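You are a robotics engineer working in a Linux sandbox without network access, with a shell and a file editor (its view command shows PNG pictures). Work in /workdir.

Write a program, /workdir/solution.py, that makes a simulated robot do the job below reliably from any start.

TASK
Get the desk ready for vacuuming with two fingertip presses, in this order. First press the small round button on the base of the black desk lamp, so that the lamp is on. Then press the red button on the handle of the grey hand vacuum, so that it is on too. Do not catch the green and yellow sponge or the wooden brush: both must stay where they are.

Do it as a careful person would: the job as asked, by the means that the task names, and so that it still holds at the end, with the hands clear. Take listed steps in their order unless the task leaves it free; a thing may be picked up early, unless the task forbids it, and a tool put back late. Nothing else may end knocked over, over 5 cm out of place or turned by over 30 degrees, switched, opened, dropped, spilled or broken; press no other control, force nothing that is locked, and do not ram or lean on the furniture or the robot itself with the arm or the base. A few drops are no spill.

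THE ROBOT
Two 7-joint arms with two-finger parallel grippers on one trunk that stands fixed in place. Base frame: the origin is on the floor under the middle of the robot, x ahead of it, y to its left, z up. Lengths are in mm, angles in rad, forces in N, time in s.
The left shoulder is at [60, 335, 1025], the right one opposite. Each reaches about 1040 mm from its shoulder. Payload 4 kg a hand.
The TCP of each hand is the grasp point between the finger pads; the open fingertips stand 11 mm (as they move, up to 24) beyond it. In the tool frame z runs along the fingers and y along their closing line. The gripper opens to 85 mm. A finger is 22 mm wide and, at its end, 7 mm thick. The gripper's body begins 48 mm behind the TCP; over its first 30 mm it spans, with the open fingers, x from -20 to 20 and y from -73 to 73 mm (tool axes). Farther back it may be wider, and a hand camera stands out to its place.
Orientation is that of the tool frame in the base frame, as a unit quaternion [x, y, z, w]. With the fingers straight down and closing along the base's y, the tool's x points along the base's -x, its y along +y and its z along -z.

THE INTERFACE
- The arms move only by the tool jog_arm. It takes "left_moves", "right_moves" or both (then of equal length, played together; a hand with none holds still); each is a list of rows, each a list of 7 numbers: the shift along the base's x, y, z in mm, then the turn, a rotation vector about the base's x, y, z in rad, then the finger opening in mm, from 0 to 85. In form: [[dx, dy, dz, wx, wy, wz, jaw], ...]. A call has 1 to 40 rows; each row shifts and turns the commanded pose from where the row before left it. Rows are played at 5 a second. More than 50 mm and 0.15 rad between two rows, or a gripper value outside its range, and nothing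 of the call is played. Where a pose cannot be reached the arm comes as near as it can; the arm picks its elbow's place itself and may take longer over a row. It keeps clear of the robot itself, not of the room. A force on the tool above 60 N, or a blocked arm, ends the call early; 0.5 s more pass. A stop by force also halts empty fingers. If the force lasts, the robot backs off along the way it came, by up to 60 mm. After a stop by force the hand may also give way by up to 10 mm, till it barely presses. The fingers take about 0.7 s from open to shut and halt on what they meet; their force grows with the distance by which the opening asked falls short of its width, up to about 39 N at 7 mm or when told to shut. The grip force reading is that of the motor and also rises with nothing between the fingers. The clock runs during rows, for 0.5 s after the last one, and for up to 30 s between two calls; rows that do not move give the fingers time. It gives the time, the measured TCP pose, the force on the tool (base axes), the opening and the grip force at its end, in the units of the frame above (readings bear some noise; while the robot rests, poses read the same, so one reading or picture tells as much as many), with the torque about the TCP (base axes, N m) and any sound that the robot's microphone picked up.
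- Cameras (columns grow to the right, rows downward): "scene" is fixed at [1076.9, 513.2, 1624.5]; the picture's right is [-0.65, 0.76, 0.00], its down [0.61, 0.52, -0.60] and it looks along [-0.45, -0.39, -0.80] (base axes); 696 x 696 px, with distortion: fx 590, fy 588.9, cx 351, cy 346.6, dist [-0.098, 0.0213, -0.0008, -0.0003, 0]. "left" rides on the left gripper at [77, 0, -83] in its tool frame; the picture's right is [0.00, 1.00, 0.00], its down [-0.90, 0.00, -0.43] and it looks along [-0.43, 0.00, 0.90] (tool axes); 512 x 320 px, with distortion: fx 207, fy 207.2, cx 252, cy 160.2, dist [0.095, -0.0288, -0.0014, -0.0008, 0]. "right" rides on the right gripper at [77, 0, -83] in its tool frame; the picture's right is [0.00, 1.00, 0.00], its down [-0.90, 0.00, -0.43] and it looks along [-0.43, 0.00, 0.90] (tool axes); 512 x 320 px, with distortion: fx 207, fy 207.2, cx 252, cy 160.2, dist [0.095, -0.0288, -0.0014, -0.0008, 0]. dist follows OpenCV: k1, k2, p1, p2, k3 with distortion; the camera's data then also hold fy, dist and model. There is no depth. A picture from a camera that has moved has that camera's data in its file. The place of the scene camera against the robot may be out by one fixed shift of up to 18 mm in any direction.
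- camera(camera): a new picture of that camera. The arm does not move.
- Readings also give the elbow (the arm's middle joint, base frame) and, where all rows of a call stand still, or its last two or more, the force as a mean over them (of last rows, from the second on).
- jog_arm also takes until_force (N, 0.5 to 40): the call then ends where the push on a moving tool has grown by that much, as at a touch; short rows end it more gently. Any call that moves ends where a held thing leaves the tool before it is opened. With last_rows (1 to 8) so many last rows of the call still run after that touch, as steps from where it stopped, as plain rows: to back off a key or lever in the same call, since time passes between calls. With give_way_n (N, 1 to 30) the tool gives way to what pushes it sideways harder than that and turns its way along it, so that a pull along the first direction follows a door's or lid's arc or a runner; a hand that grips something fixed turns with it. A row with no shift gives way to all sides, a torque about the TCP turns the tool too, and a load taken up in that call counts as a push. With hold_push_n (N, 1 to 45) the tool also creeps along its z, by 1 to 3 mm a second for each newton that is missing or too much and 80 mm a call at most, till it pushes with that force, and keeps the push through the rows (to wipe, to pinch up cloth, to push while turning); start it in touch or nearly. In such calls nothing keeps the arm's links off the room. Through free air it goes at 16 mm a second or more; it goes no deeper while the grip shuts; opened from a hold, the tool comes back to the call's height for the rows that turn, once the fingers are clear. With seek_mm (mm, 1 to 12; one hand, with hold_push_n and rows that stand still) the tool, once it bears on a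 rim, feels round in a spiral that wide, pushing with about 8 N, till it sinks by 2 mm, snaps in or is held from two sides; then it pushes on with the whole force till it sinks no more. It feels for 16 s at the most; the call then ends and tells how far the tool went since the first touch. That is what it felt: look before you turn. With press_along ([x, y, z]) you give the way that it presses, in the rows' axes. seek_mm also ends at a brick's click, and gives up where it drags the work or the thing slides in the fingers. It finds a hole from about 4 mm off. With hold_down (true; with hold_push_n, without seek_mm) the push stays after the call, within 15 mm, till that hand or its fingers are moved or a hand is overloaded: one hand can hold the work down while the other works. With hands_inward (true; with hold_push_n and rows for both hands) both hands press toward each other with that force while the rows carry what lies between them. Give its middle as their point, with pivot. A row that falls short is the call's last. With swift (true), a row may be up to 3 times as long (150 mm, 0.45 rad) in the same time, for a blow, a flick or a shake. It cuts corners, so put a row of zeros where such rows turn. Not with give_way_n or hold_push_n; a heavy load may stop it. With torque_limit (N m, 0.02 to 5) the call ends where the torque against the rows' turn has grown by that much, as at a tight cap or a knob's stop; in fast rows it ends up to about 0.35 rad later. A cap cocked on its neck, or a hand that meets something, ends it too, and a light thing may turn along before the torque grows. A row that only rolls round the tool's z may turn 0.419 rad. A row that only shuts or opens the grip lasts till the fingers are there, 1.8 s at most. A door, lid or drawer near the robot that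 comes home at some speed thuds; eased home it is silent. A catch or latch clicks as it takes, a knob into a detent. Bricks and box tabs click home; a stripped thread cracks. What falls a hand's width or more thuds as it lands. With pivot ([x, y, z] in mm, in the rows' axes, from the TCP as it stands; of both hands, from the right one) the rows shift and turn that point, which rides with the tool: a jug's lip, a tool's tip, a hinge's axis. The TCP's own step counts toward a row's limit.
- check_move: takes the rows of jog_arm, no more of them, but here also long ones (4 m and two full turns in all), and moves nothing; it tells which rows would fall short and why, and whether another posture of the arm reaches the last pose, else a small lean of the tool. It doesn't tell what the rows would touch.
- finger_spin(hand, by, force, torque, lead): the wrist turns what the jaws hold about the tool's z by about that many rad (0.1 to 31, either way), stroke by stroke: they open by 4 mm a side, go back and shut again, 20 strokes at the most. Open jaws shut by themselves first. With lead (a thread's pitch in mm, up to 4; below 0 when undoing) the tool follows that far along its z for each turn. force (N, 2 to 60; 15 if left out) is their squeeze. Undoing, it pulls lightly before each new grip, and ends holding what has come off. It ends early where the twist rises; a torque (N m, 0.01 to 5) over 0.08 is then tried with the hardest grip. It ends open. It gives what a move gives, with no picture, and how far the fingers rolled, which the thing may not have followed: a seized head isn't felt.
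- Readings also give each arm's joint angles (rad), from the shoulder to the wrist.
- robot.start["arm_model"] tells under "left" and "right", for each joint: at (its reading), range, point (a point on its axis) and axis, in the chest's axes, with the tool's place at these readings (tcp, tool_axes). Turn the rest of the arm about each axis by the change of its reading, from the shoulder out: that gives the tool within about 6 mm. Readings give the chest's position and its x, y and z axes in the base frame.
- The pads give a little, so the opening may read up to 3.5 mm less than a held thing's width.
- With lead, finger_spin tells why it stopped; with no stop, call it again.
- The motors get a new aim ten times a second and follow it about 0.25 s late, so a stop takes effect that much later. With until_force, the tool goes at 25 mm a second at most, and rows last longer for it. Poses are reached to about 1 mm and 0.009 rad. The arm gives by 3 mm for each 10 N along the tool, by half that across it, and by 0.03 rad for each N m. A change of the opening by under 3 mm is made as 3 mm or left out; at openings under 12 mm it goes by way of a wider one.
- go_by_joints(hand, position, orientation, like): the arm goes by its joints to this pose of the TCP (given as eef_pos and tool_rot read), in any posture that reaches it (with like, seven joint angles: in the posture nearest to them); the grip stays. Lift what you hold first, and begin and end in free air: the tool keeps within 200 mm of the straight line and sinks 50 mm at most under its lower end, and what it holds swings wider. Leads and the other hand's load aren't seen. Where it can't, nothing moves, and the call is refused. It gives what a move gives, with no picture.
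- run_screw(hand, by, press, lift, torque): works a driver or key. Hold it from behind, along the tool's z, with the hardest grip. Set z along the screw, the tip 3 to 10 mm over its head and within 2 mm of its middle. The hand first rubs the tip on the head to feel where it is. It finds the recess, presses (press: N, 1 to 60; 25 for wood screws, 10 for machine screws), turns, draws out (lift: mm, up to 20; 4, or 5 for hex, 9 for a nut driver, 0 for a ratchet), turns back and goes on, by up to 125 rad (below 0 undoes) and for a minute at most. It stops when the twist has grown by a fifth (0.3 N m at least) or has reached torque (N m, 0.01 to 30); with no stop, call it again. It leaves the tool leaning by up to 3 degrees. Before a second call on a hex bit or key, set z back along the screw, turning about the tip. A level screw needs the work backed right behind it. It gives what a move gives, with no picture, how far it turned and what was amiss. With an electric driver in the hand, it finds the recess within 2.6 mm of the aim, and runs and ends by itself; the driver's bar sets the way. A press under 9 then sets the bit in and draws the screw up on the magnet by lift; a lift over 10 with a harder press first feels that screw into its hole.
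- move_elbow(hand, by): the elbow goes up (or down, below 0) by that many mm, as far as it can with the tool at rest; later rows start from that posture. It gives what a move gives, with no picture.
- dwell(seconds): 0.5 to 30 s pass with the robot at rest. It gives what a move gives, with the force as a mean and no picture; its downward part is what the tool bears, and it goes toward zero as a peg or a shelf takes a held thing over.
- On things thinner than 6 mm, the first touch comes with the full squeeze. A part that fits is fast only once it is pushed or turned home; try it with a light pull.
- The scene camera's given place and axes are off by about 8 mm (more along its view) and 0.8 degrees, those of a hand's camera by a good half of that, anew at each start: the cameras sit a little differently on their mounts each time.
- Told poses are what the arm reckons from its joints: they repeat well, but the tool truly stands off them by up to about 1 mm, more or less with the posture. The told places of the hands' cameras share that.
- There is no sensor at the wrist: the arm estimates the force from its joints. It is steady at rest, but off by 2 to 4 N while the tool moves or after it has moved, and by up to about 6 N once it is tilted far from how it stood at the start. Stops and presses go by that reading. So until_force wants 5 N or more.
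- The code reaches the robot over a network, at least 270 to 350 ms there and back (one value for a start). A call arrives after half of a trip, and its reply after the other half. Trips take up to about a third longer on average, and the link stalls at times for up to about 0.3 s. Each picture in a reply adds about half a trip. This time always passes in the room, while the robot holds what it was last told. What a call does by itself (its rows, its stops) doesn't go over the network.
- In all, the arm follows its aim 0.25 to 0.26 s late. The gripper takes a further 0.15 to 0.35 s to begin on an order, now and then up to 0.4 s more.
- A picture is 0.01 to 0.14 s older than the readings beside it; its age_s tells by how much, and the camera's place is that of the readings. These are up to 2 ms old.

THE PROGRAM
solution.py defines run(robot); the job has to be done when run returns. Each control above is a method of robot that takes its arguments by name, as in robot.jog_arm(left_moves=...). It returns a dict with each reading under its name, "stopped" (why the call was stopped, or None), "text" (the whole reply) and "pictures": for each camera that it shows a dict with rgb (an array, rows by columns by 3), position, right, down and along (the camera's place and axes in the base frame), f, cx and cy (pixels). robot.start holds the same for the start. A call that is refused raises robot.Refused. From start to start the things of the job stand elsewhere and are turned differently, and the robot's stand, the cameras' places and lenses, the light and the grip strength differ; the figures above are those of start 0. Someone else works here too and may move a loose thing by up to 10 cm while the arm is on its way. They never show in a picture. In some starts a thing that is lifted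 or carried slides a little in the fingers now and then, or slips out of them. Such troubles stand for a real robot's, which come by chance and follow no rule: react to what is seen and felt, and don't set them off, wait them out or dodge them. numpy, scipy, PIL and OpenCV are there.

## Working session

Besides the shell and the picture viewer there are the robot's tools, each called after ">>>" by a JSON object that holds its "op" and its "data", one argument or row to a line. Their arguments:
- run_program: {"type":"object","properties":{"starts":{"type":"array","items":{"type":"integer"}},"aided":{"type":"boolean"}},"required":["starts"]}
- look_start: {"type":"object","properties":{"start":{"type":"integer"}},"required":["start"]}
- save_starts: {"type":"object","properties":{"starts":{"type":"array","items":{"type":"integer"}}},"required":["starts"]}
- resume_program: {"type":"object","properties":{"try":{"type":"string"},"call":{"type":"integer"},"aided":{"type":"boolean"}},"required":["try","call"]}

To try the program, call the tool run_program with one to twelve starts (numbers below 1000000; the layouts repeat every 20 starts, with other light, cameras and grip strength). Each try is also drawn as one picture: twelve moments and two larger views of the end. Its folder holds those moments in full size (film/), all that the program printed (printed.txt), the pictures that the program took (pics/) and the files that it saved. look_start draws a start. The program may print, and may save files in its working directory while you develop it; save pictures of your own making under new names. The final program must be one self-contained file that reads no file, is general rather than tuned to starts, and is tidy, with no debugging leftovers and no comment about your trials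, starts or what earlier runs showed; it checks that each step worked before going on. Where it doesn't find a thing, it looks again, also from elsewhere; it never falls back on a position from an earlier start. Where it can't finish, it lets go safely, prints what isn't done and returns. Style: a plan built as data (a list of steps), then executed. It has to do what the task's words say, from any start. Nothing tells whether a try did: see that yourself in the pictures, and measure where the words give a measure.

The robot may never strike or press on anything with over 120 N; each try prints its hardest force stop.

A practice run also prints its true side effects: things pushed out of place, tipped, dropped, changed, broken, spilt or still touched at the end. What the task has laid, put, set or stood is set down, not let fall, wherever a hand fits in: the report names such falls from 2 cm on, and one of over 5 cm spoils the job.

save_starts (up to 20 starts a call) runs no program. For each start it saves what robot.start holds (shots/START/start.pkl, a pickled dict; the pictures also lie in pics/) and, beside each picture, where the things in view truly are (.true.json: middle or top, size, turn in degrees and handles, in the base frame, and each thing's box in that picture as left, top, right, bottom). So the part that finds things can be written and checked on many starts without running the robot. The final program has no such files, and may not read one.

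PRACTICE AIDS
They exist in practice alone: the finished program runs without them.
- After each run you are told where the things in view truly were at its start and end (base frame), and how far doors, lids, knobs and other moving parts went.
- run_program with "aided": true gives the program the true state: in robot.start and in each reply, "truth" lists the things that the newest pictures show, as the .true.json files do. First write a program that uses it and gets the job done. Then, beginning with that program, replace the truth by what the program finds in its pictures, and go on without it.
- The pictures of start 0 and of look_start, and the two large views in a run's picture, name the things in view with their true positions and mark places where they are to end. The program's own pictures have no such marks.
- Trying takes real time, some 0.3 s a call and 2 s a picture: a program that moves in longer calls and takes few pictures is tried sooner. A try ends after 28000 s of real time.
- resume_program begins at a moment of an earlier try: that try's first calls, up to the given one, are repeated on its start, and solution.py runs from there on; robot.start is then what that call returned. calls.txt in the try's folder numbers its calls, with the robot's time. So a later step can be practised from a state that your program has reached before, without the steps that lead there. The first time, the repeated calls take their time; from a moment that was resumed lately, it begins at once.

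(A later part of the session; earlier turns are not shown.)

View /tmp/m1.png

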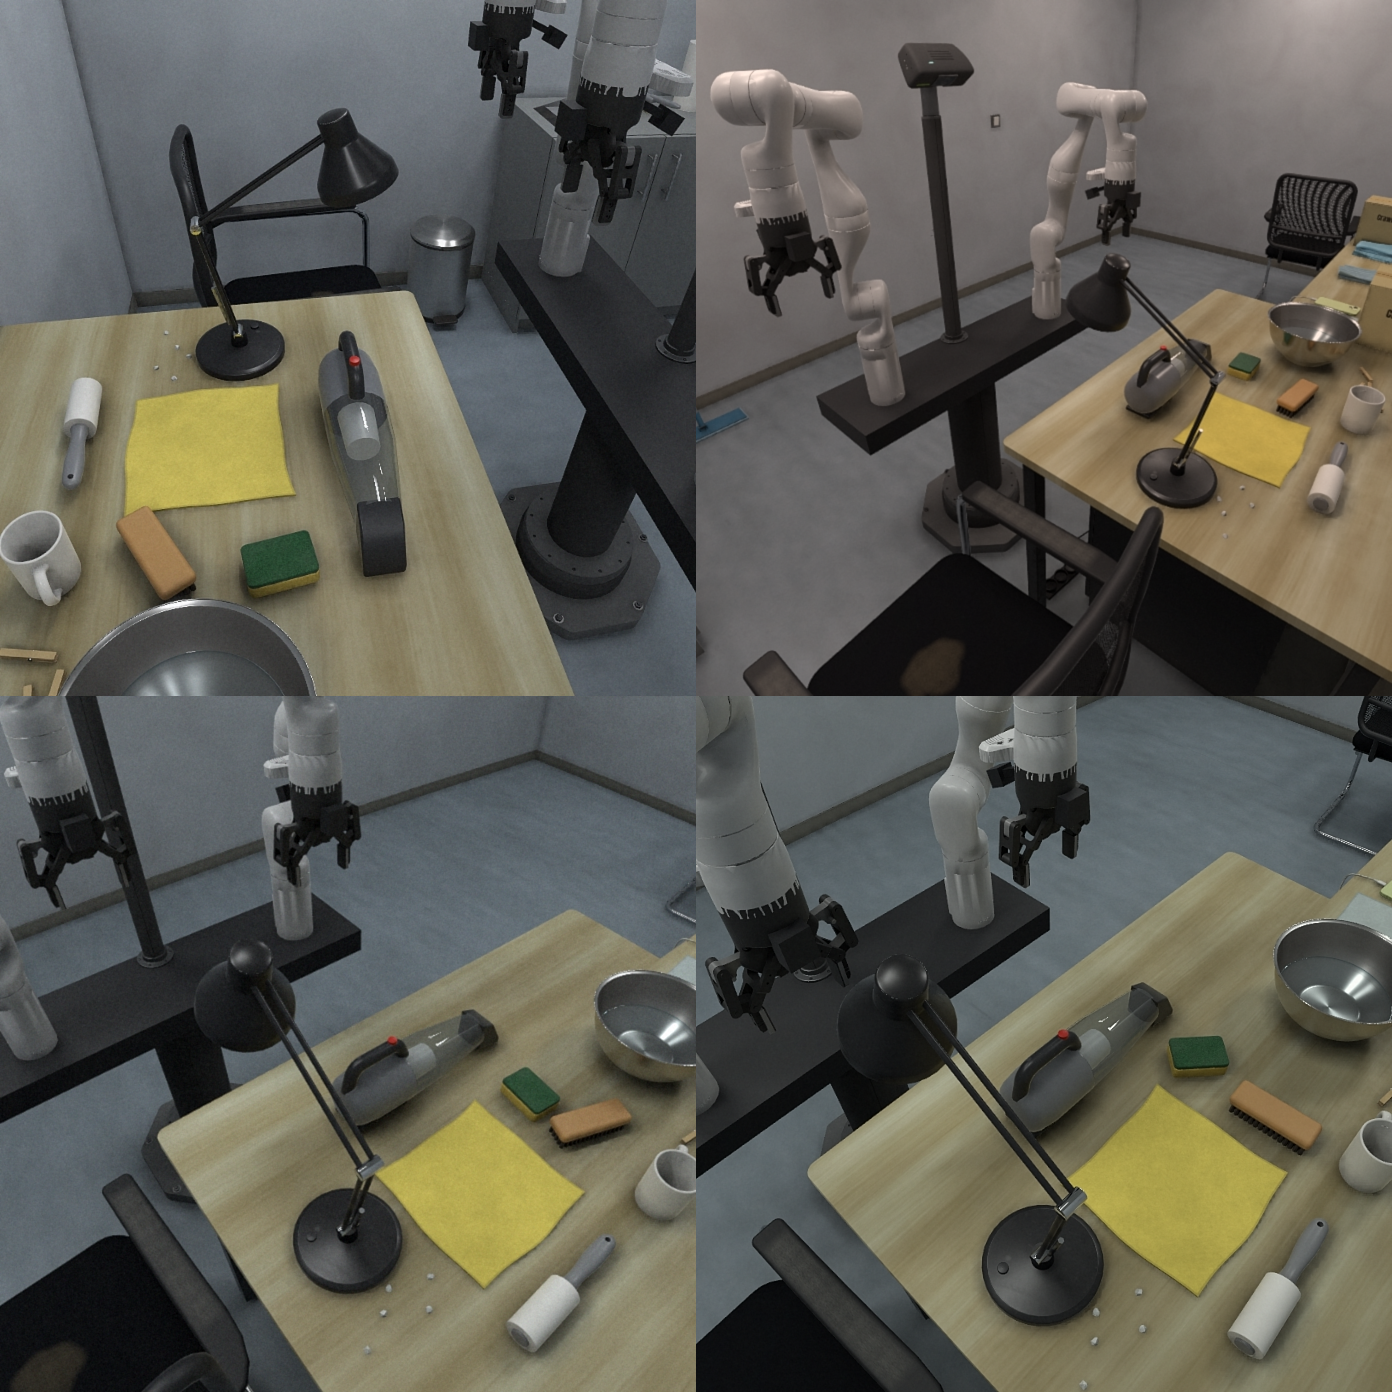

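View /tmp/m2.png

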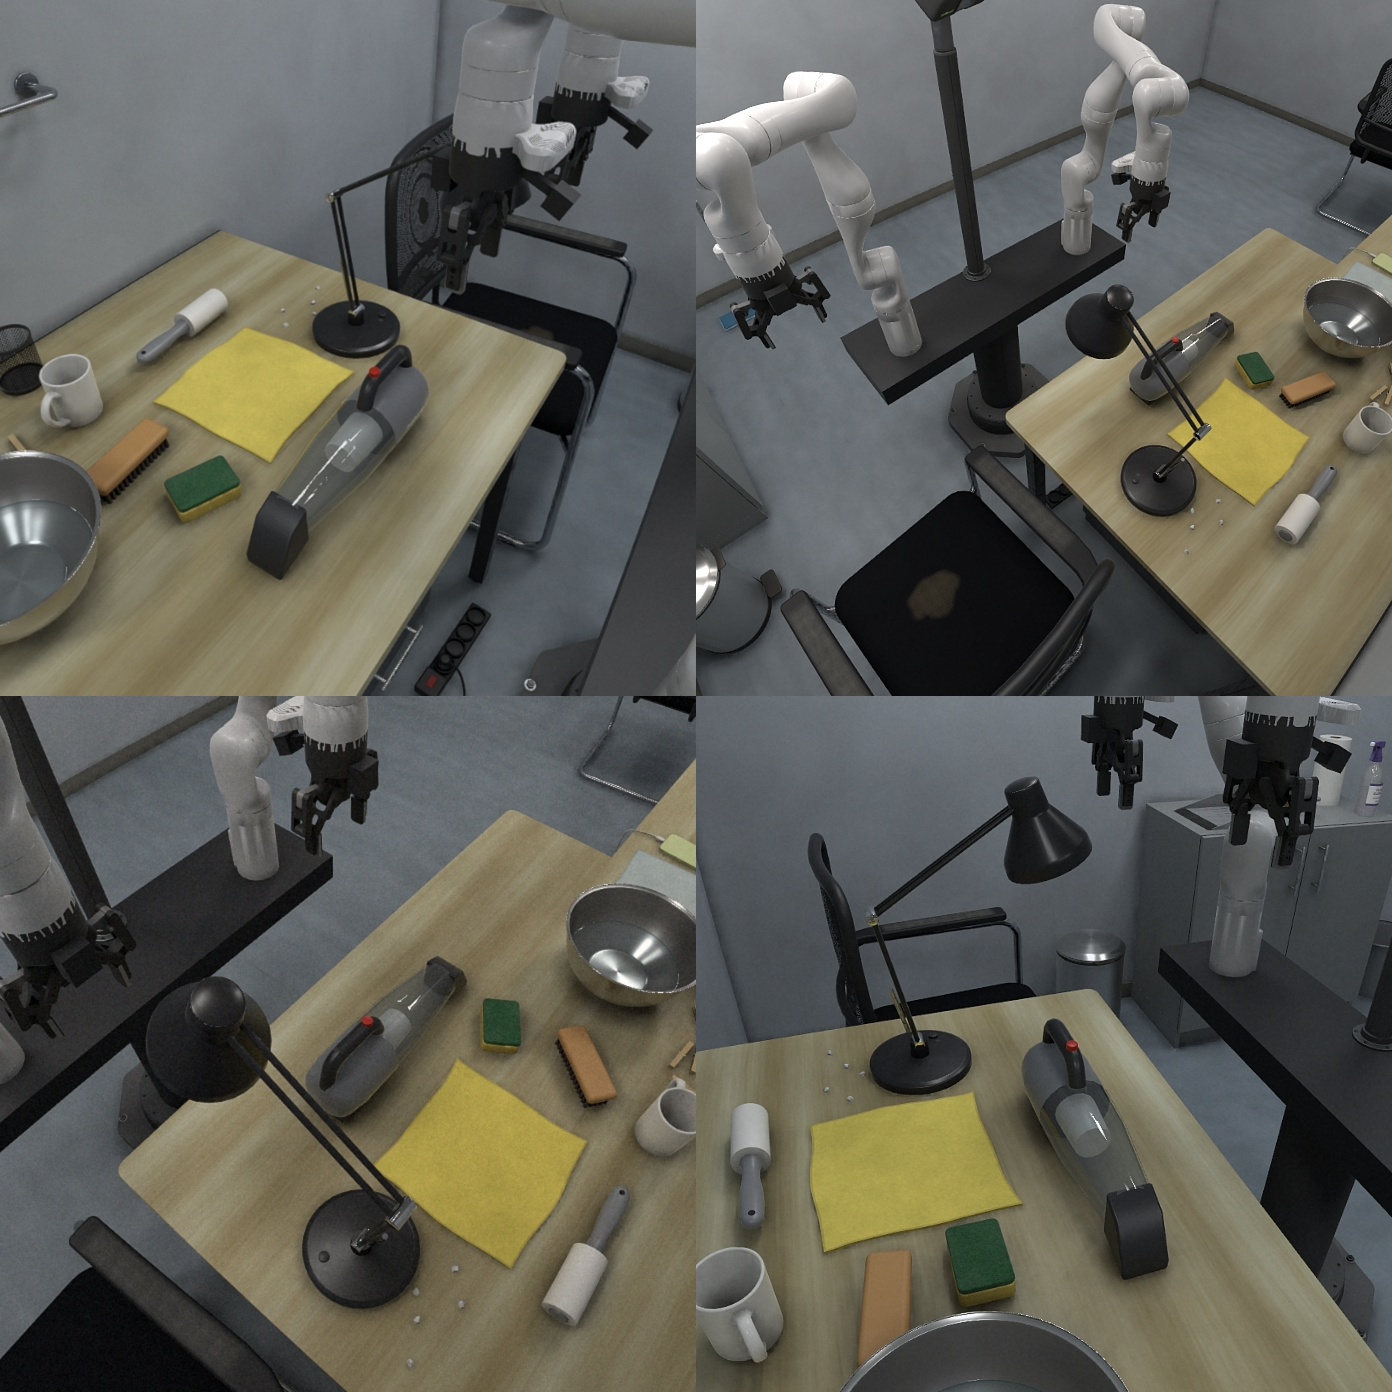

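View /tmp/m3.png

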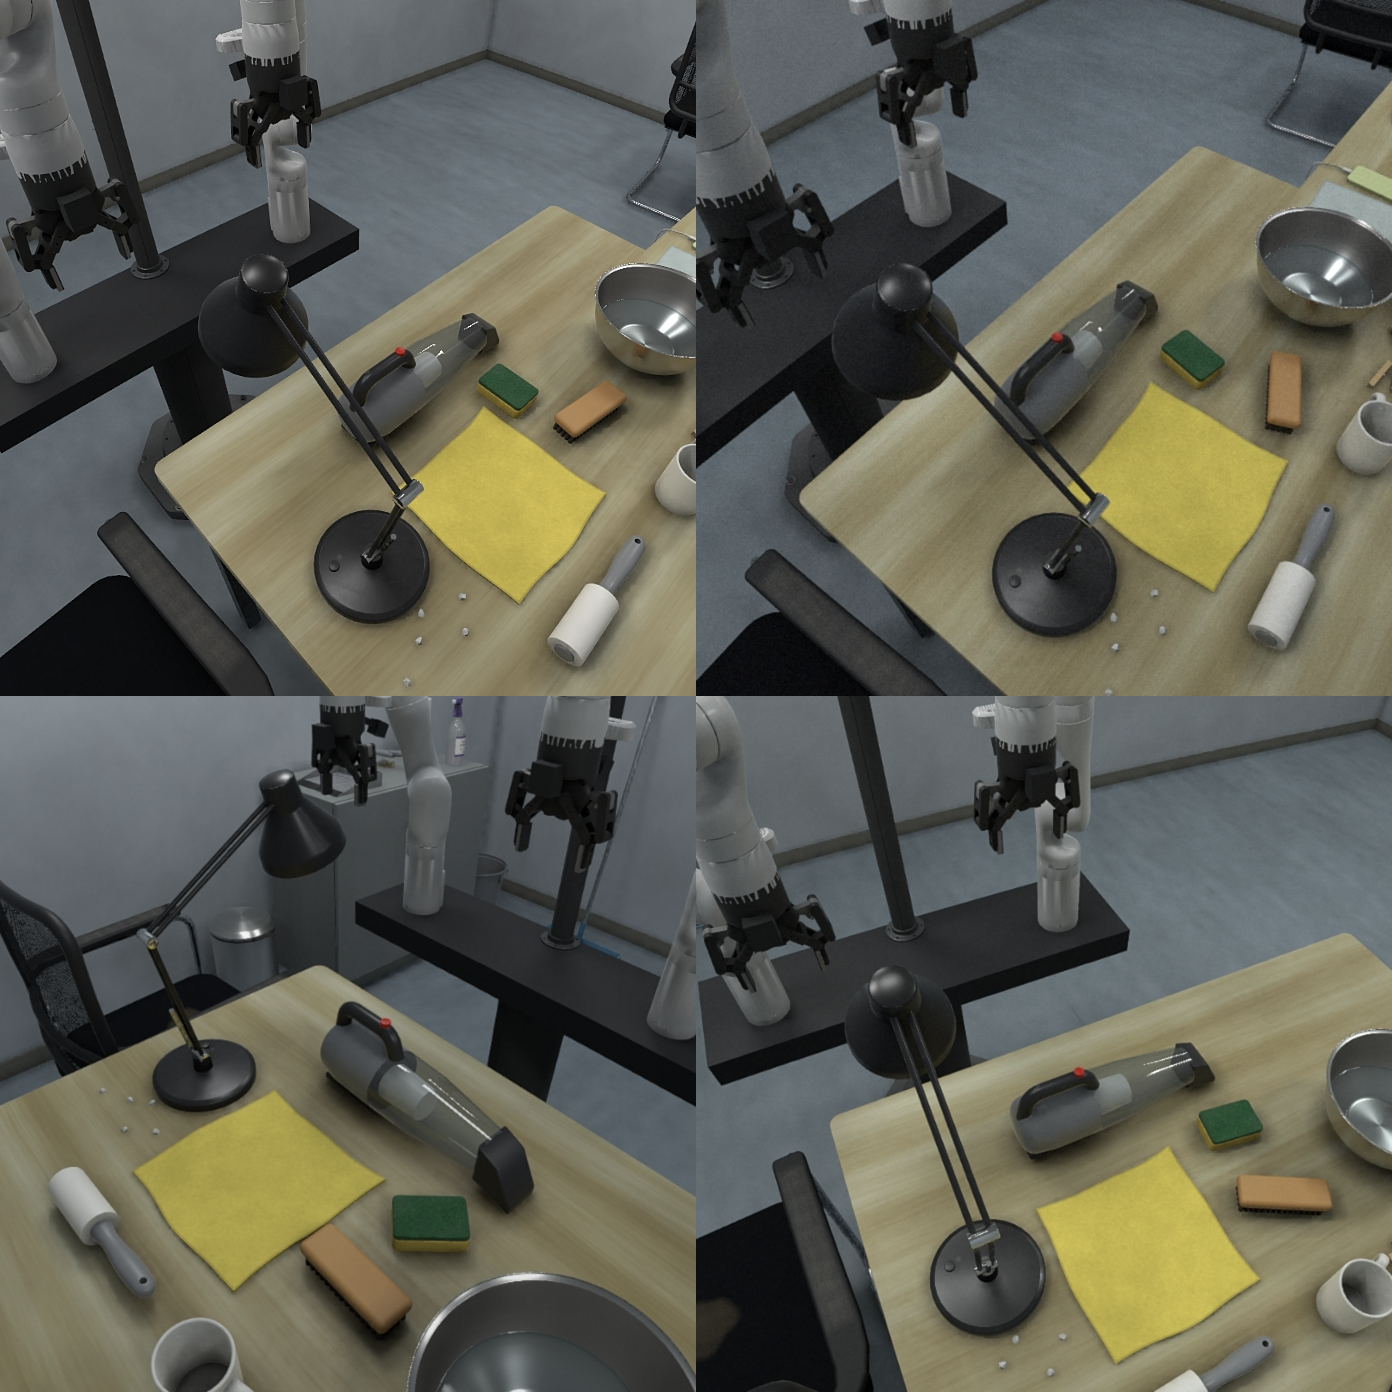

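View /tmp/m4.png

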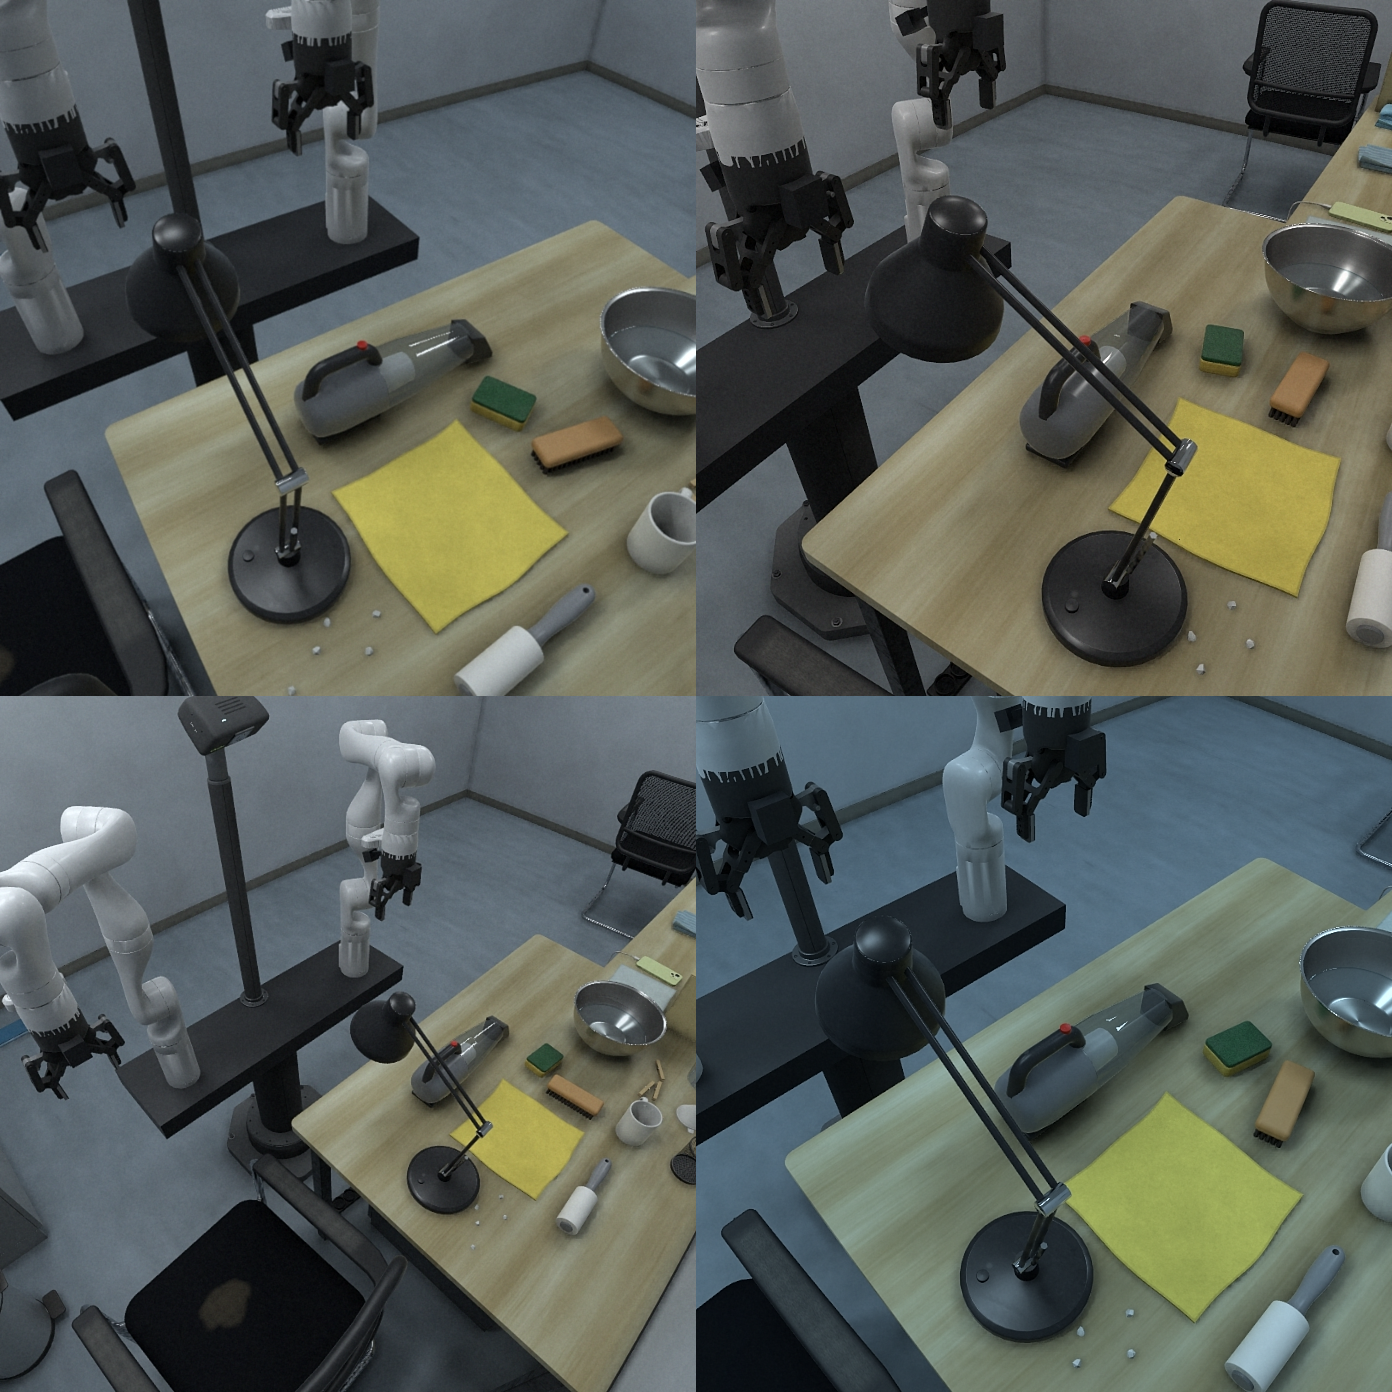

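```bash
cd /workdir; python3 -c "
from PIL import Image
im=Image.new('RGB',(1536,1280))
for i,s in enumerate([1,4,5,9,16,19]):
    im.paste(Image.open(f'shots/{s}/pics/000_right.png'),((i%3)*512,(i//3)*640))
    im.paste(Image.open(f'shots/{s}/pics/000_left.png'),((i%3)*512,(i//3)*640+320))
im.save('/tmp/h.png')
im=Image.new('RGB',(1400,700))
a=Image.open('shots/17/pics/000_scene.png').crop((330,420,510,680)).resize((485,700),Image.LANCZOS).point(lambda v:255*(v/255)**.6)
b=Image.open('shots/11/pics/000_scene.png').crop((140,60,420,420)).resize((544,700),Image.LANCZOS).point(lambda v:255*(v/255)**.6)
c=Image.open('shots/16/pics/000_scene.png').crop((290,320,400,420)).resize((370,336),Image.LANCZOS).point(lambda v:255*(v/255)**.6)
im.paste(a,(0,0));im.paste(b,(485,0));im.paste(c,(1030,0));im.save('/tmp/z.png')
"
```

```text
(no output)
```

View /tmp/h.png

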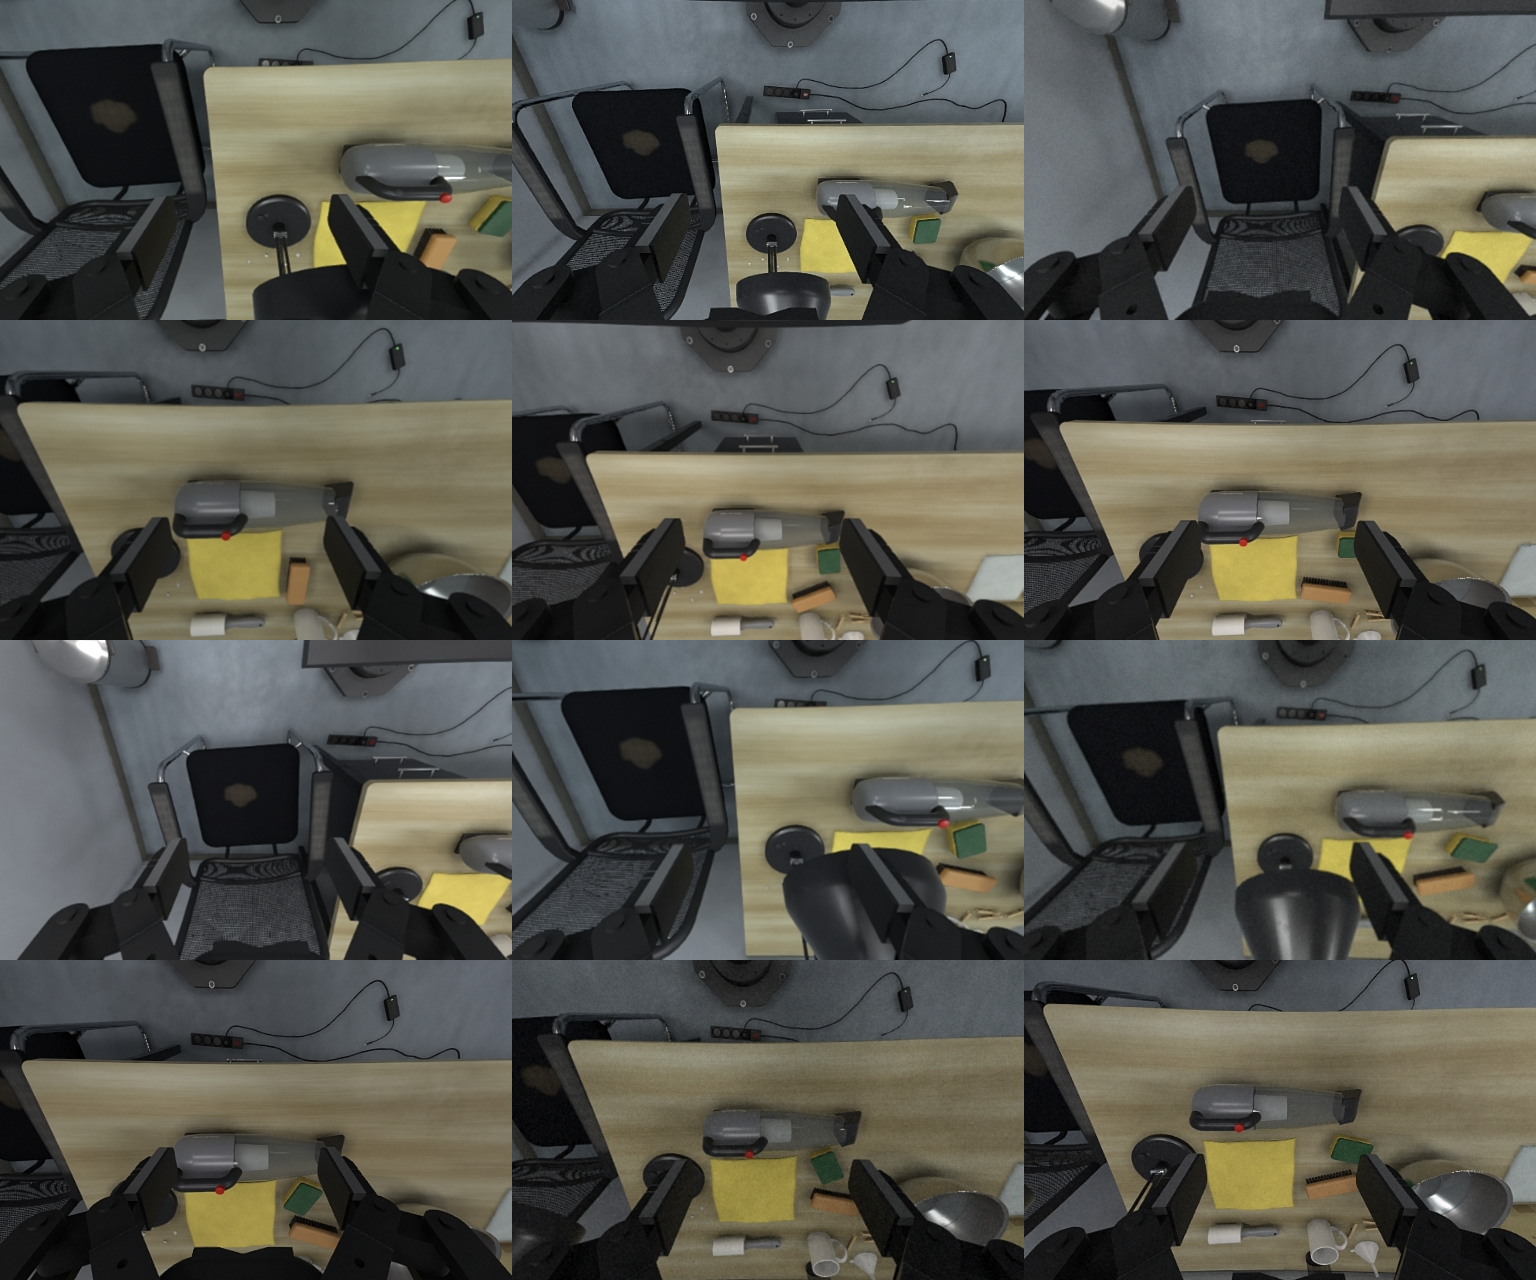

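View /tmp/z.png

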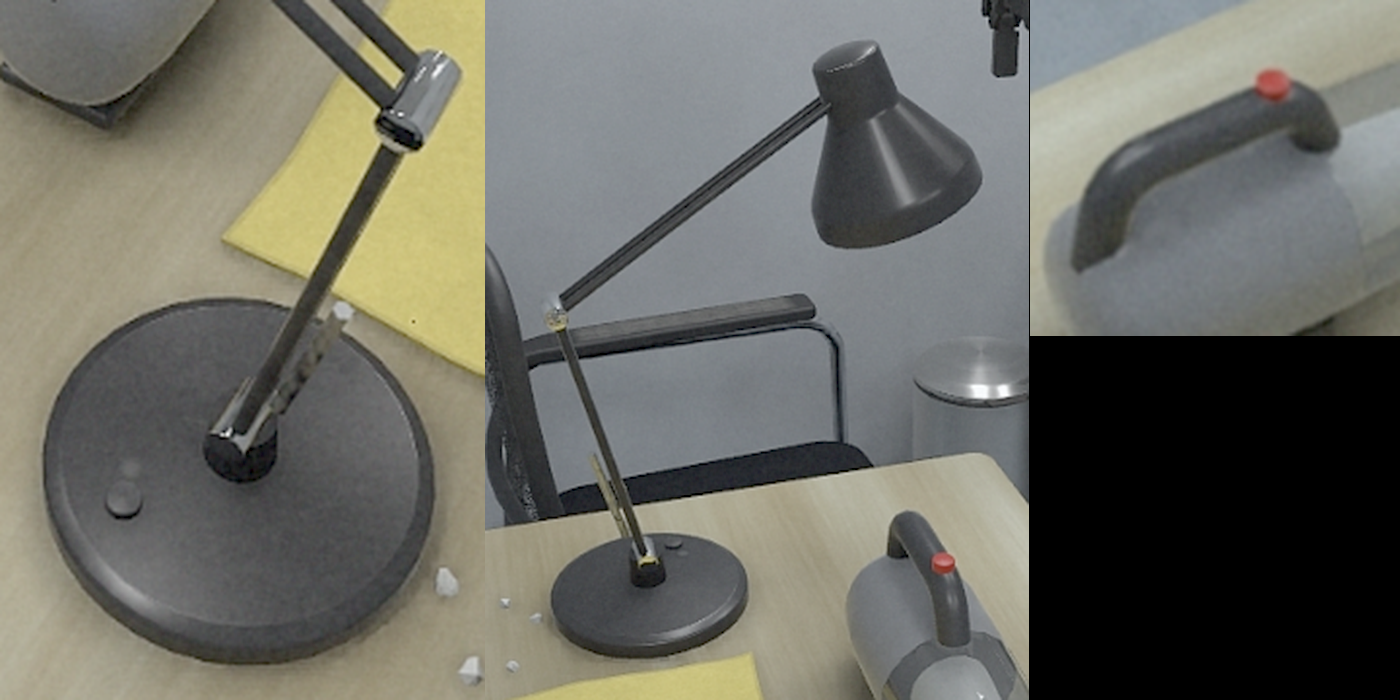

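```bash
mkdir -p /workdir/dev; cd /workdir/dev; cat > lib.py <<'EOF'
import pickle, json, numpy as np, cv2
def load(s):
    d=pickle.load(open(f'/workdir/shots/{s}/start.pkl','rb'))
    T={}
    for c in ['scene','left','right']:
        for t in json.load(open(f'/workdir/shots/{s}/pics/000_{c}.true.json'))['things']: T.setdefault(t['name'],t)
    return d,T
def axes(p): return np.array([p['right'],p['down'],p['along']],float)
def proj(p,X):
    X=np.asarray(X,float); c=(X-p['position'])@axes(p).T
    x,y=c[...,0]/c[...,2],c[...,1]/c[...,2]; k1,k2,p1,p2,k3=p['dist']; r=x*x+y*y
    g=1+k1*r+k2*r*r+k3*r**3
    return np.stack([p['f']*(x*g+2*p1*x*y+p2*(r+2*x*x))+p['cx'],p['fy']*(y*g+p1*(r+2*y*y)+2*p2*x*y)+p['cy']],-1)
def ray(p,uv):
    K=np.array([[p['f'],0,p['cx']],[0,p['fy'],p['cy']],[0,0,1]])
    n=cv2.undistortPoints(np.array(uv,float).reshape(-1,1,2),K,np.array(p['dist'],float)).reshape(-1,2)
    d=np.c_[n,np.ones(len(n))]@axes(p); return d/np.linalg.norm(d,axis=1,keepdims=True)
EOF
python3 -c "
from lib import *
ims=[]
for s in [4,11,14,2,5,17]:
    d,T=load(s); p=d['pictures']['scene']; b=np.array(T['desk lamp switch']['centre'])+[30,46,0]; b[2]=750
    xs=np.arange(-330,130,1.);zs=np.arange(500,-40,-1.)
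    G=np.stack([b[0]+xs[None]+0*zs[:,None],b[1]+0*xs[None]+0*zs[:,None],750+zs[:,None]+0*xs[None]],-1)
    uv=proj(p,G).astype('f4'); im=cv2.remap(p['rgb'],uv[...,0],uv[...,1],cv2.INTER_CUBIC)
    im=(255*(im/255.)**.6).astype('u1')
    for x in range(-300,130,50): cv2.line(im,(x+330,0),(x+330,540),(255,0,0) if x==0 else (90,160,90),1)
    for z in range(0,500,50): cv2.line(im,(0,500-z),(460,500-z),(90,160,90),1)
    ims.append(im)
cv2.imwrite('/tmp/z.png',np.vstack([np.hstack(ims[:3]),np.hstack(ims[3:])])[...,::-1])
"
```

```text
(no output)
```

View /tmp/z.png

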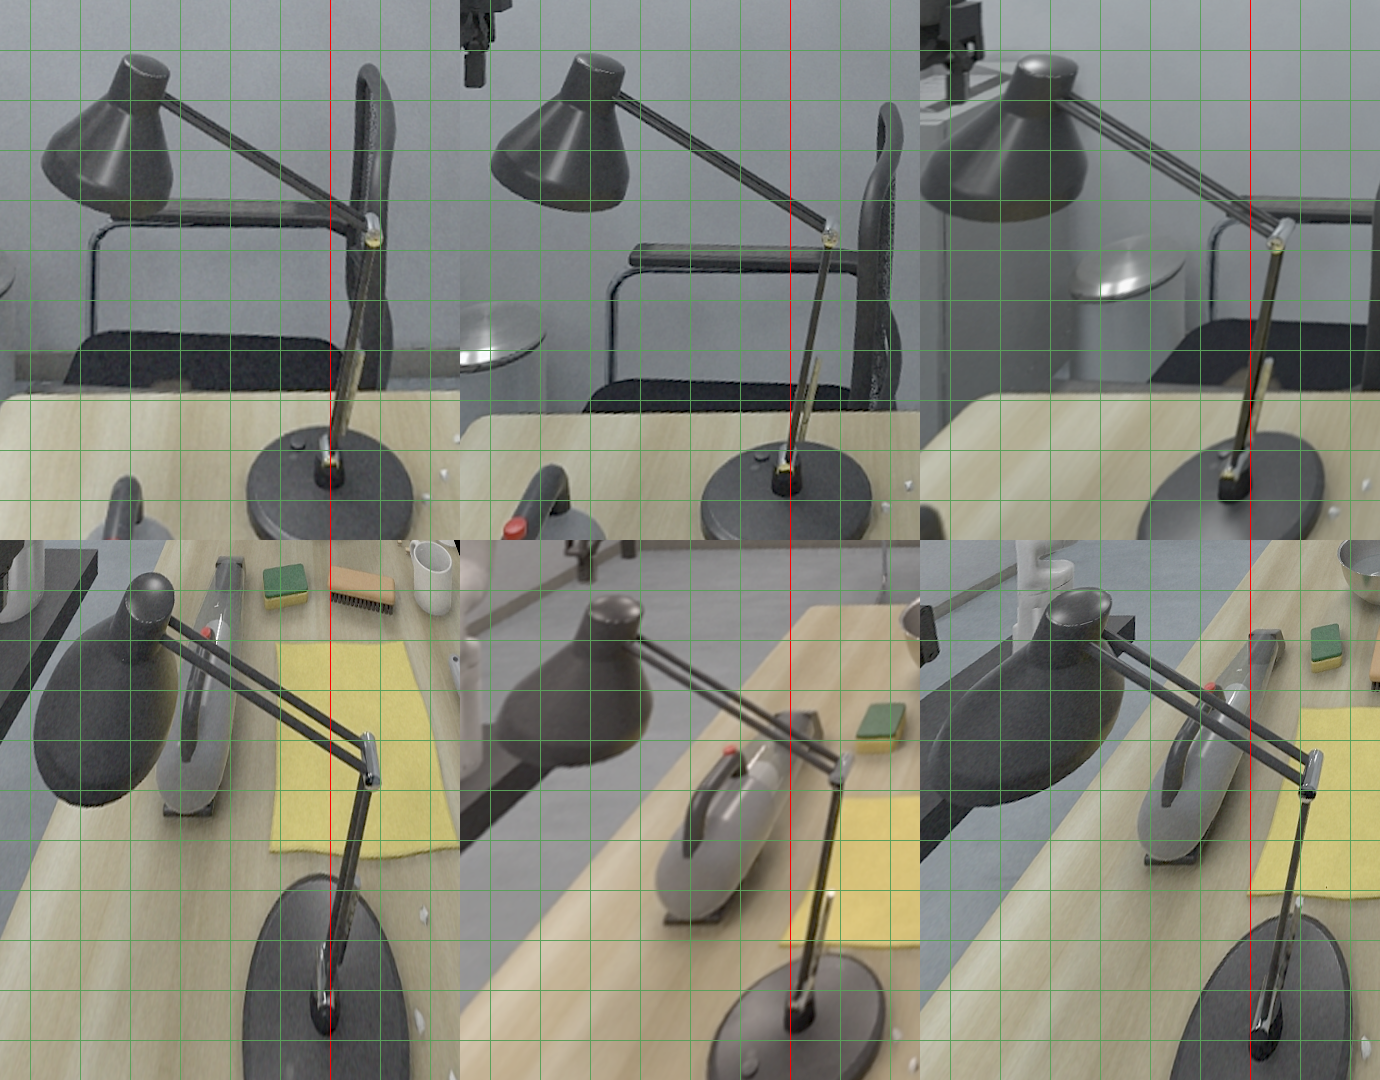

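```bash
cd /workdir; cat > solution.py <<'EOF'
import numpy as np, pickle, time
from scipy.spatial.transform import Rotation as Rot
DOWN=Rot.from_quat([0,1,0,0])
def run(robot):
    S={'r':robot.start,'n':0}; log=[]
    def keep(r,tag,hand=None):
        if 'left_eef_pos' in r: S['r']=r
        log.append((tag,r))
        print('##',tag,list(r.get('pictures',{})),r['stopped'])
        print('\n'.join(l for l in r['text'].split('\n') if not l.startswith(('chest',{'left':'right_','right':'left_',None:'zz'}[hand]))))
        return r
    def go(hand,p,R,jaw,tag,step=40,**kw):
        r=S['r']; p0=np.array(r[hand+'_eef_pos']); R0=Rot.from_quat(r[hand+'_tool_rot'])
        d=np.array(p)-p0; w=(R*R0.inv()).as_rotvec()
        n=int(max(1,np.ceil(np.linalg.norm(d)/step),np.ceil(np.linalg.norm(w)/.12)))
        rows=[[*(d/n),*(w/n),jaw]]*n
        return keep(robot.jog_arm(**{hand+'_moves':[list(map(float,x)) for x in rows]},**kw),tag,hand)
    T={t['name']:t for t in robot.start['truth']}
    b=np.array(T['desk lamp switch']['handles'][0]); v=np.array(T['hand vacuum power button']['handles'][0])
    print(b,v)
    r=robot.start; p=np.array(r['right_eef_pos'])
    go('right',[min(p[0],340),b[1]-200,p[2]],DOWN,85,'back')
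    keep(robot.camera(camera='scene'),'scene0')
    R=Rot.from_rotvec([np.radians(25),0,0])*DOWN
    z=R.apply([0,0,1]); print('tool z',z)
    go('right',[400,b[1]-200,1020],R,85,'a')
    go('right',[b[0]-60,b[1]-130,950],R,0,'b')
    edge=R.apply([0,-7,24])
    go('right',b-edge-z*100,R,0,'c')
    go('right',b-edge-z*40,R,0,'d')
    keep(robot.camera(camera='scene'),'scene1')
    go('right',b-edge+[0,0,20],R,0,'e')
    keep(robot.dwell(seconds=0.5),'dw','right')
    go('right',b-edge+[0,0,6],R,0,'f')
    for i in range(14):
        r=go('right',np.array(S['r']['right_eef_pos'])+[0,0,-1.5],R,0,f'p{i}')
        if r['right_ft_force'][2]>14: break
    keep(robot.camera(camera='scene'),'scene2')
    go('right',b-edge-z*40,R,0,'g')
    keep(robot.camera(camera='scene'),'scene3')
    go('right',[b[0]-60,b[1]-130,950],R,0,'h')
    go('right',[380,b[1]-220,1050],DOWN,0,'i')
    p=np.array(S['r']['left_eef_pos'])
    go('left',[v[0]-60,v[1]+30,1060],DOWN,0,'la')
    go('left',v+[0,0,64],DOWN,0,'lb')
    go('left',v+[0,0,34],DOWN,0,'lc')
    r=go('left',v+[0,0,6],DOWN,0,'ld',step=1,until_force=10)
    go('left',v+[0,0,64],DOWN,0,'le')
    keep(robot.dwell(seconds=1),'dw','left')
    go('left',[400,v[1]+100,1100],DOWN,0,'lf')
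    keep(robot.camera(camera='scene'),'scene4')
    pickle.dump(log,open('log.pkl','wb'))
EOF
```

```text
(no output)
```

>>> {"op": "run_program", "data": {
  "starts": [0],
  "aided": true
}}

```text
start 0: the program ran to its end; ended at 56 s after 37 calls; force stops 0; side effects: none; picture: runs/002_start0/film.png
truly, at the start (base frame, mm): desk lamp switch middle [722.0, -109.0, 772.0], slid to -0.0 (shut 0.0, open 2.0); hand vacuum power button middle [570.0, 171.0, 902.0], slid to -0.0 (shut 0.0, open 2.0); sponge middle [729.0, 405.0, 766.0]; upholstery brush middle [895.0, 397.0, 770.0], turned 99.0 degrees; desk lamp middle [650.0, -63.0, 978.0], turned -90.0 degrees; hand vacuum middle [570.0, 251.0, 826.0], turned -90.0 degrees
truly, at the end (base frame, mm): desk lamp switch middle [722.0, -109.0, 772.0], slid to -0.0 (shut 0.0, open 2.0); hand vacuum power button middle [570.0, 171.0, 902.0], slid to -0.0 (shut 0.0, open 2.0); sponge middle [729.0, 405.0, 766.0]; upholstery brush middle [895.0, 397.0, 770.0], turned 99.0 degrees; hand vacuum middle [570.0, 251.0, 826.0], turned -90.0 degrees
truly, parts that move: desk lamp switch slides from 0 (shut) to 2 (open) mm: -0 at the start, -0 to 2 on the way, -0 at the end; hand vacuum power button slides from 0 (shut) to 2 (open) mm: -0 at the start, -0 to 1.6 on the way, -0 at the end
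0.7, -1.3, -0.6]
left_moment: [0.33, -0.07, -0.16]
left_finger_gap: 0.0
left_grasp_force: 30.8
left_joint angles: [0.185, 0.607, -0.211, 1.281, 0.129, 1.269, 2.744]
left_elbow: [296.1, 291.9, 1370.9]
left joints allow a turn about the tool's z of: [0.873, -6.283]
## lc [] None
clock: 44.4
left_eef_pos: [569.6, 171.2, 937.9]
left_tool_rot: [0.0, 1.0, 0.0, 0.001]
left_ft_force: [0.4, -1.4, 0.9]
left_moment: [0.42, -0.15, -0.01]
left_finger_gap: 0.0
left_grasp_force: 31.1
left_joint angles: [0.178, 0.63, -0.215, 1.344, 0.136, 1.182, 2.737]
left_elbow: [304.1, 292.0, 1365.9]
left joints allow a turn about the tool's z of: [0.873, -6.283]
## ld [] stopped in row 19 (left hand): the force on the tool changed by as much as was asked; the commanded pose now lies on the row's line, as far along as the tool got
clock: 49.1
left_eef_pos: [570.5, 171.3, 926.4]
left_tool_rot: [0.0, 1.0, -0.001, 0.002]
left_ft_force: [-0.2, -0.7, 2.9]
left_moment: [0.33, -0.22, -0.06]
left_finger_gap: 0.0
left_grasp_force: 29.3
left_joint angles: [0.188, 0.641, -0.192, 1.361, 0.126, 1.148, 2.747]
left_elbow: [306.8, 287.9, 1363.0]
left joints allow a turn about the tool's z of: [0.873, -6.283]
heard: click
stopped in row 19 (left hand): the force on the tool changed by as much as was asked; the commanded pose now lies on the row's line, as far along as the tool got
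## le [] None
clock: 50.5
left_eef_pos: [569.0, 171.3, 967.5]
left_tool_rot: [0.0, 1.0, -0.001, 0.002]
left_ft_force: [0.4, 0.0, -3.3]
left_moment: [0.11, -0.04, -0.12]
left_finger_gap: 0.0
left_grasp_force: 31.1
left_joint angles: [0.185, 0.6, -0.204, 1.295, 0.12, 1.255, 2.751]
left_elbow: [294.1, 292.0, 1373.1]
left joints allow a turn about the tool's z of: [0.873, -6.283]
## dw [] None
clock: 52.3
left_eef_pos: [568.9, 171.3, 967.1]
left_tool_rot: [0.0, 1.0, -0.001, 0.002]
left_ft_force: [0.4, 0.1, -3.2]
left_mean force: [0.4, 0.03, -3.19]
left_moment: [0.1, -0.05, -0.13]
left_finger_gap: 0.0
left_grasp_force: 31.3
left_joint angles: [0.185, 0.602, -0.204, 1.293, 0.12, 1.255, 2.751]
left_elbow: [293.9, 292.0, 1372.0]
## lf [] None
clock: 55.1
left_eef_pos: [402.1, 270.1, 1099.5]
left_tool_rot: [0.0, 1.0, 0.001, -0.002]
left_ft_force: [0.9, -2.1, -0.5]
left_moment: [0.49, -0.06, -0.09]
left_finger_gap: 0.0
left_grasp_force: 31.2
left_joint angles: [-0.033, 0.094, -0.225, 1.59, 0.021, 1.463, 2.948]
left_elbow: [98.0, 337.0, 1444.0]
left joints allow a turn about the tool's z of: [0.0, -5.934]
## scene4 ['scene'] None
taken
```

```bash
cd /workdir; ls runs/002_start0 runs/002_start0/pics; cat runs/002_start0/calls.txt | cut -c1-150; grep -E "^##|eef_pos|ft_force|heard|elbow" runs/002_start0/printed.txt | tr '\n' ' ' | sed 's/##/\n##/g' | sed 's/right_//g;s/left_//g'
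```

```text
runs/002_start0:
calls.txt
film
film.png
log.pkl
pics
printed.txt
solution.py

runs/002_start0/pics:
000_left.json
000_left.png
000_right.json
000_right.png
000_scene.json
000_scene.png
002_scene.json
002_scene.png
008_scene.json
008_scene.png
029_scene.json
029_scene.png
031_scene.json
031_scene.png
044_scene.json
044_scene.png
1 2.7 s jog_arm
2 3.1 s camera
3 6.0 s jog_arm
4 8.7 s jog_arm
5 10.8 s jog_arm
6 12.3 s jog_arm
7 12.7 s camera
8 14.8 s jog_arm
9 16.1 s dwell
10 17.3 s jog_arm
11 18.3 s jog_arm
12 19.5 s jog_arm
13 20.5 s jog_arm
14 21.6 s jog_arm
15 22.6 s jog_arm
16 23.7 s jog_arm
17 24.8 s jog_arm
18 25.9 s jog_arm
19 27.0 s jog_arm
20 28.1 s jog_arm
21 29.2 s jog_arm
22 30.2 s jog_arm
23 31.4 s jog_arm
24 32.5 s jog_arm
25 32.8 s camera
26 34.2 s jog_arm
27 34.6 s camera
28 36.9 s jog_arm
29 39.7 s jog_arm
30 41.9 s jog_arm
31 43.4 s jog_arm
32 44.4 s jog_arm
33 49.1 s jog_arm
34 50.5 s jog_arm
35 52.3 s dwell
36 55.1 s jog_arm
37 55.5 s camera

## back [] None eef_pos: [340.0, -308.5, 1092.3] ft_force: [2.8, 0.8, -2.4] elbow: [29.9, -342.9, 1444.0] 
## scene0 ['scene'] None 
## a [] None eef_pos: [399.7, -309.1, 1019.6] ft_force: [0.3, -1.7, -2.5] elbow: [114.1, -533.0, 1389.0] 
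## b [] None eef_pos: [661.8, -238.1, 949.5] ft_force: [-0.3, -1.2, -1.0] elbow: [380.0, -504.9, 1235.9] 
## c [] None eef_pos: [722.6, -156.1, 892.0] ft_force: [2.2, 1.2, -2.6] elbow: [438.9, -428.0, 1180.9] 
## d [] None eef_pos: [722.3, -129.5, 835.3] ft_force: [0.3, -3.1, -1.8] elbow: [453.2, -417.0, 1149.9] 
## scene1 ['scene'] None 
## e [] None eef_pos: [722.1, -112.3, 819.8] ft_force: [0.7, 0.1, -0.4] elbow: [456.9, -408.0, 1142.1] 
## dw [] None eef_pos: [722.0, -112.2, 819.9] ft_force: [0.6, 0.1, -0.4] elbow: [456.9, -408.0, 1142.1] 
## f [] None eef_pos: [722.2, -113.7, 805.3] ft_force: [0.5, -0.2, -0.5] elbow: [459.0, -408.0, 1136.1] 
## p0 [] None eef_pos: [721.9, -113.2, 804.1] ft_force: [0.2, -0.9, -0.7] elbow: [459.0, -408.9, 1132.9] 
## p1 [] None eef_pos: [721.5, -113.4, 802.5] ft_force: [-0.3, -1.4, -0.3] elbow: [458.9, -408.1, 1134.1] 
## p2 [] None eef_pos: [721.7, -113.2, 801.3] ft_force: [-0.3, -1.4, -0.1] elbow: [458.9, -409.1, 1134.0] 
## p3 [] None eef_pos: [722.4, -113.9, 800.0] ft_force: [0.2, -2.6, -1.8] elbow: [458.9, -411.1, 1133.9] 
## p4 [] None eef_pos: [722.1, -113.4, 798.1] ft_force: [0.8, -2.4, -1.2] elbow: [460.0, -407.0, 1131.1] 
## p5 [] None eef_pos: [722.1, -112.7, 797.1] ft_force: [1.9, -2.3, 0.5] elbow: [460.0, -408.0, 1131.1] heard: click 
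## p6 [] None eef_pos: [721.9, -112.9, 795.7] ft_force: [1.3, -1.8, 1.9] elbow: [459.0, -412.0, 1131.0] 
## p7 [] None eef_pos: [722.1, -112.9, 795.5] ft_force: [1.6, -1.6, 3.5] elbow: [460.1, -408.1, 1128.9] 
## p8 [] None eef_pos: [722.1, -112.9, 795.2] ft_force: [0.5, -2.0, 5.9] elbow: [460.1, -409.1, 1129.0] 
## p9 [] None eef_pos: [722.3, -112.8, 795.2] ft_force: [0.0, -2.9, 8.0] elbow: [461.0, -407.2, 1129.0] 
## p10 [] None eef_pos: [721.9, -112.8, 795.0] ft_force: [-0.8, -2.4, 8.8] elbow: [458.8, -411.9, 1131.1] 
## p11 [] None eef_pos: [722.3, -112.9, 794.9] ft_force: [-2.2, -2.1, 11.7] elbow: [461.1, -408.9, 1126.9] 
## p12 [] None eef_pos: [722.2, -112.8, 794.8] ft_force: [-1.5, -1.6, 12.9] elbow: [461.1, -407.9, 1128.1] 
## p13 [] None eef_pos: [722.0, -112.8, 794.8] ft_force: [-2.2, -2.0, 14.4] elbow: [458.9, -411.1, 1129.9] 
## scene2 ['scene'] None 
## g [] None eef_pos: [721.6, -130.1, 825.2] ft_force: [-0.3, -2.2, -3.1] elbow: [454.0, -414.0, 1148.1] 
## scene3 ['scene'] None 
## h [] None eef_pos: [661.9, -238.9, 950.7] ft_force: [0.8, -0.9, 0.0] elbow: [379.9, -507.0, 1233.8] 
## i [] None eef_pos: [380.9, -329.7, 1049.6] ft_force: [1.4, 2.1, -2.3] elbow: [105.9, -471.0, 1418.9] 
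## la [] None eef_pos: [509.9, 200.9, 1060.0] ft_force: [1.9, 0.0, 0.3] elbow: [220.0, 313.9, 1413.8] 
## lb [] None eef_pos: [569.8, 170.8, 968.0] ft_force: [0.7, -1.3, -0.6] elbow: [296.1, 291.9, 1370.9] 
## lc [] None eef_pos: [569.6, 171.2, 937.9] ft_force: [0.4, -1.4, 0.9] elbow: [304.1, 292.0, 1365.9] 
## ld [] stopped in row 19 (left hand): the force on the tool changed by as much as was asked; the commanded pose now lies on the row's line, as far along as the tool got eef_pos: [570.5, 171.3, 926.4] ft_force: [-0.2, -0.7, 2.9] elbow: [306.8, 287.9, 1363.0] heard: click 
## le [] None eef_pos: [569.0, 171.3, 967.5] ft_force: [0.4, 0.0, -3.3] elbow: [294.1, 292.0, 1373.1] 
## dw [] None eef_pos: [568.9, 171.3, 967.1] ft_force: [0.4, 0.1, -3.2] elbow: [293.9, 292.0, 1372.0] 
## lf [] None eef_pos: [402.1, 270.1, 1099.5] ft_force: [0.9, -2.1, -0.5] elbow: [98.0, 337.0, 1444.0] 
## scene4 ['scene'] None 
```

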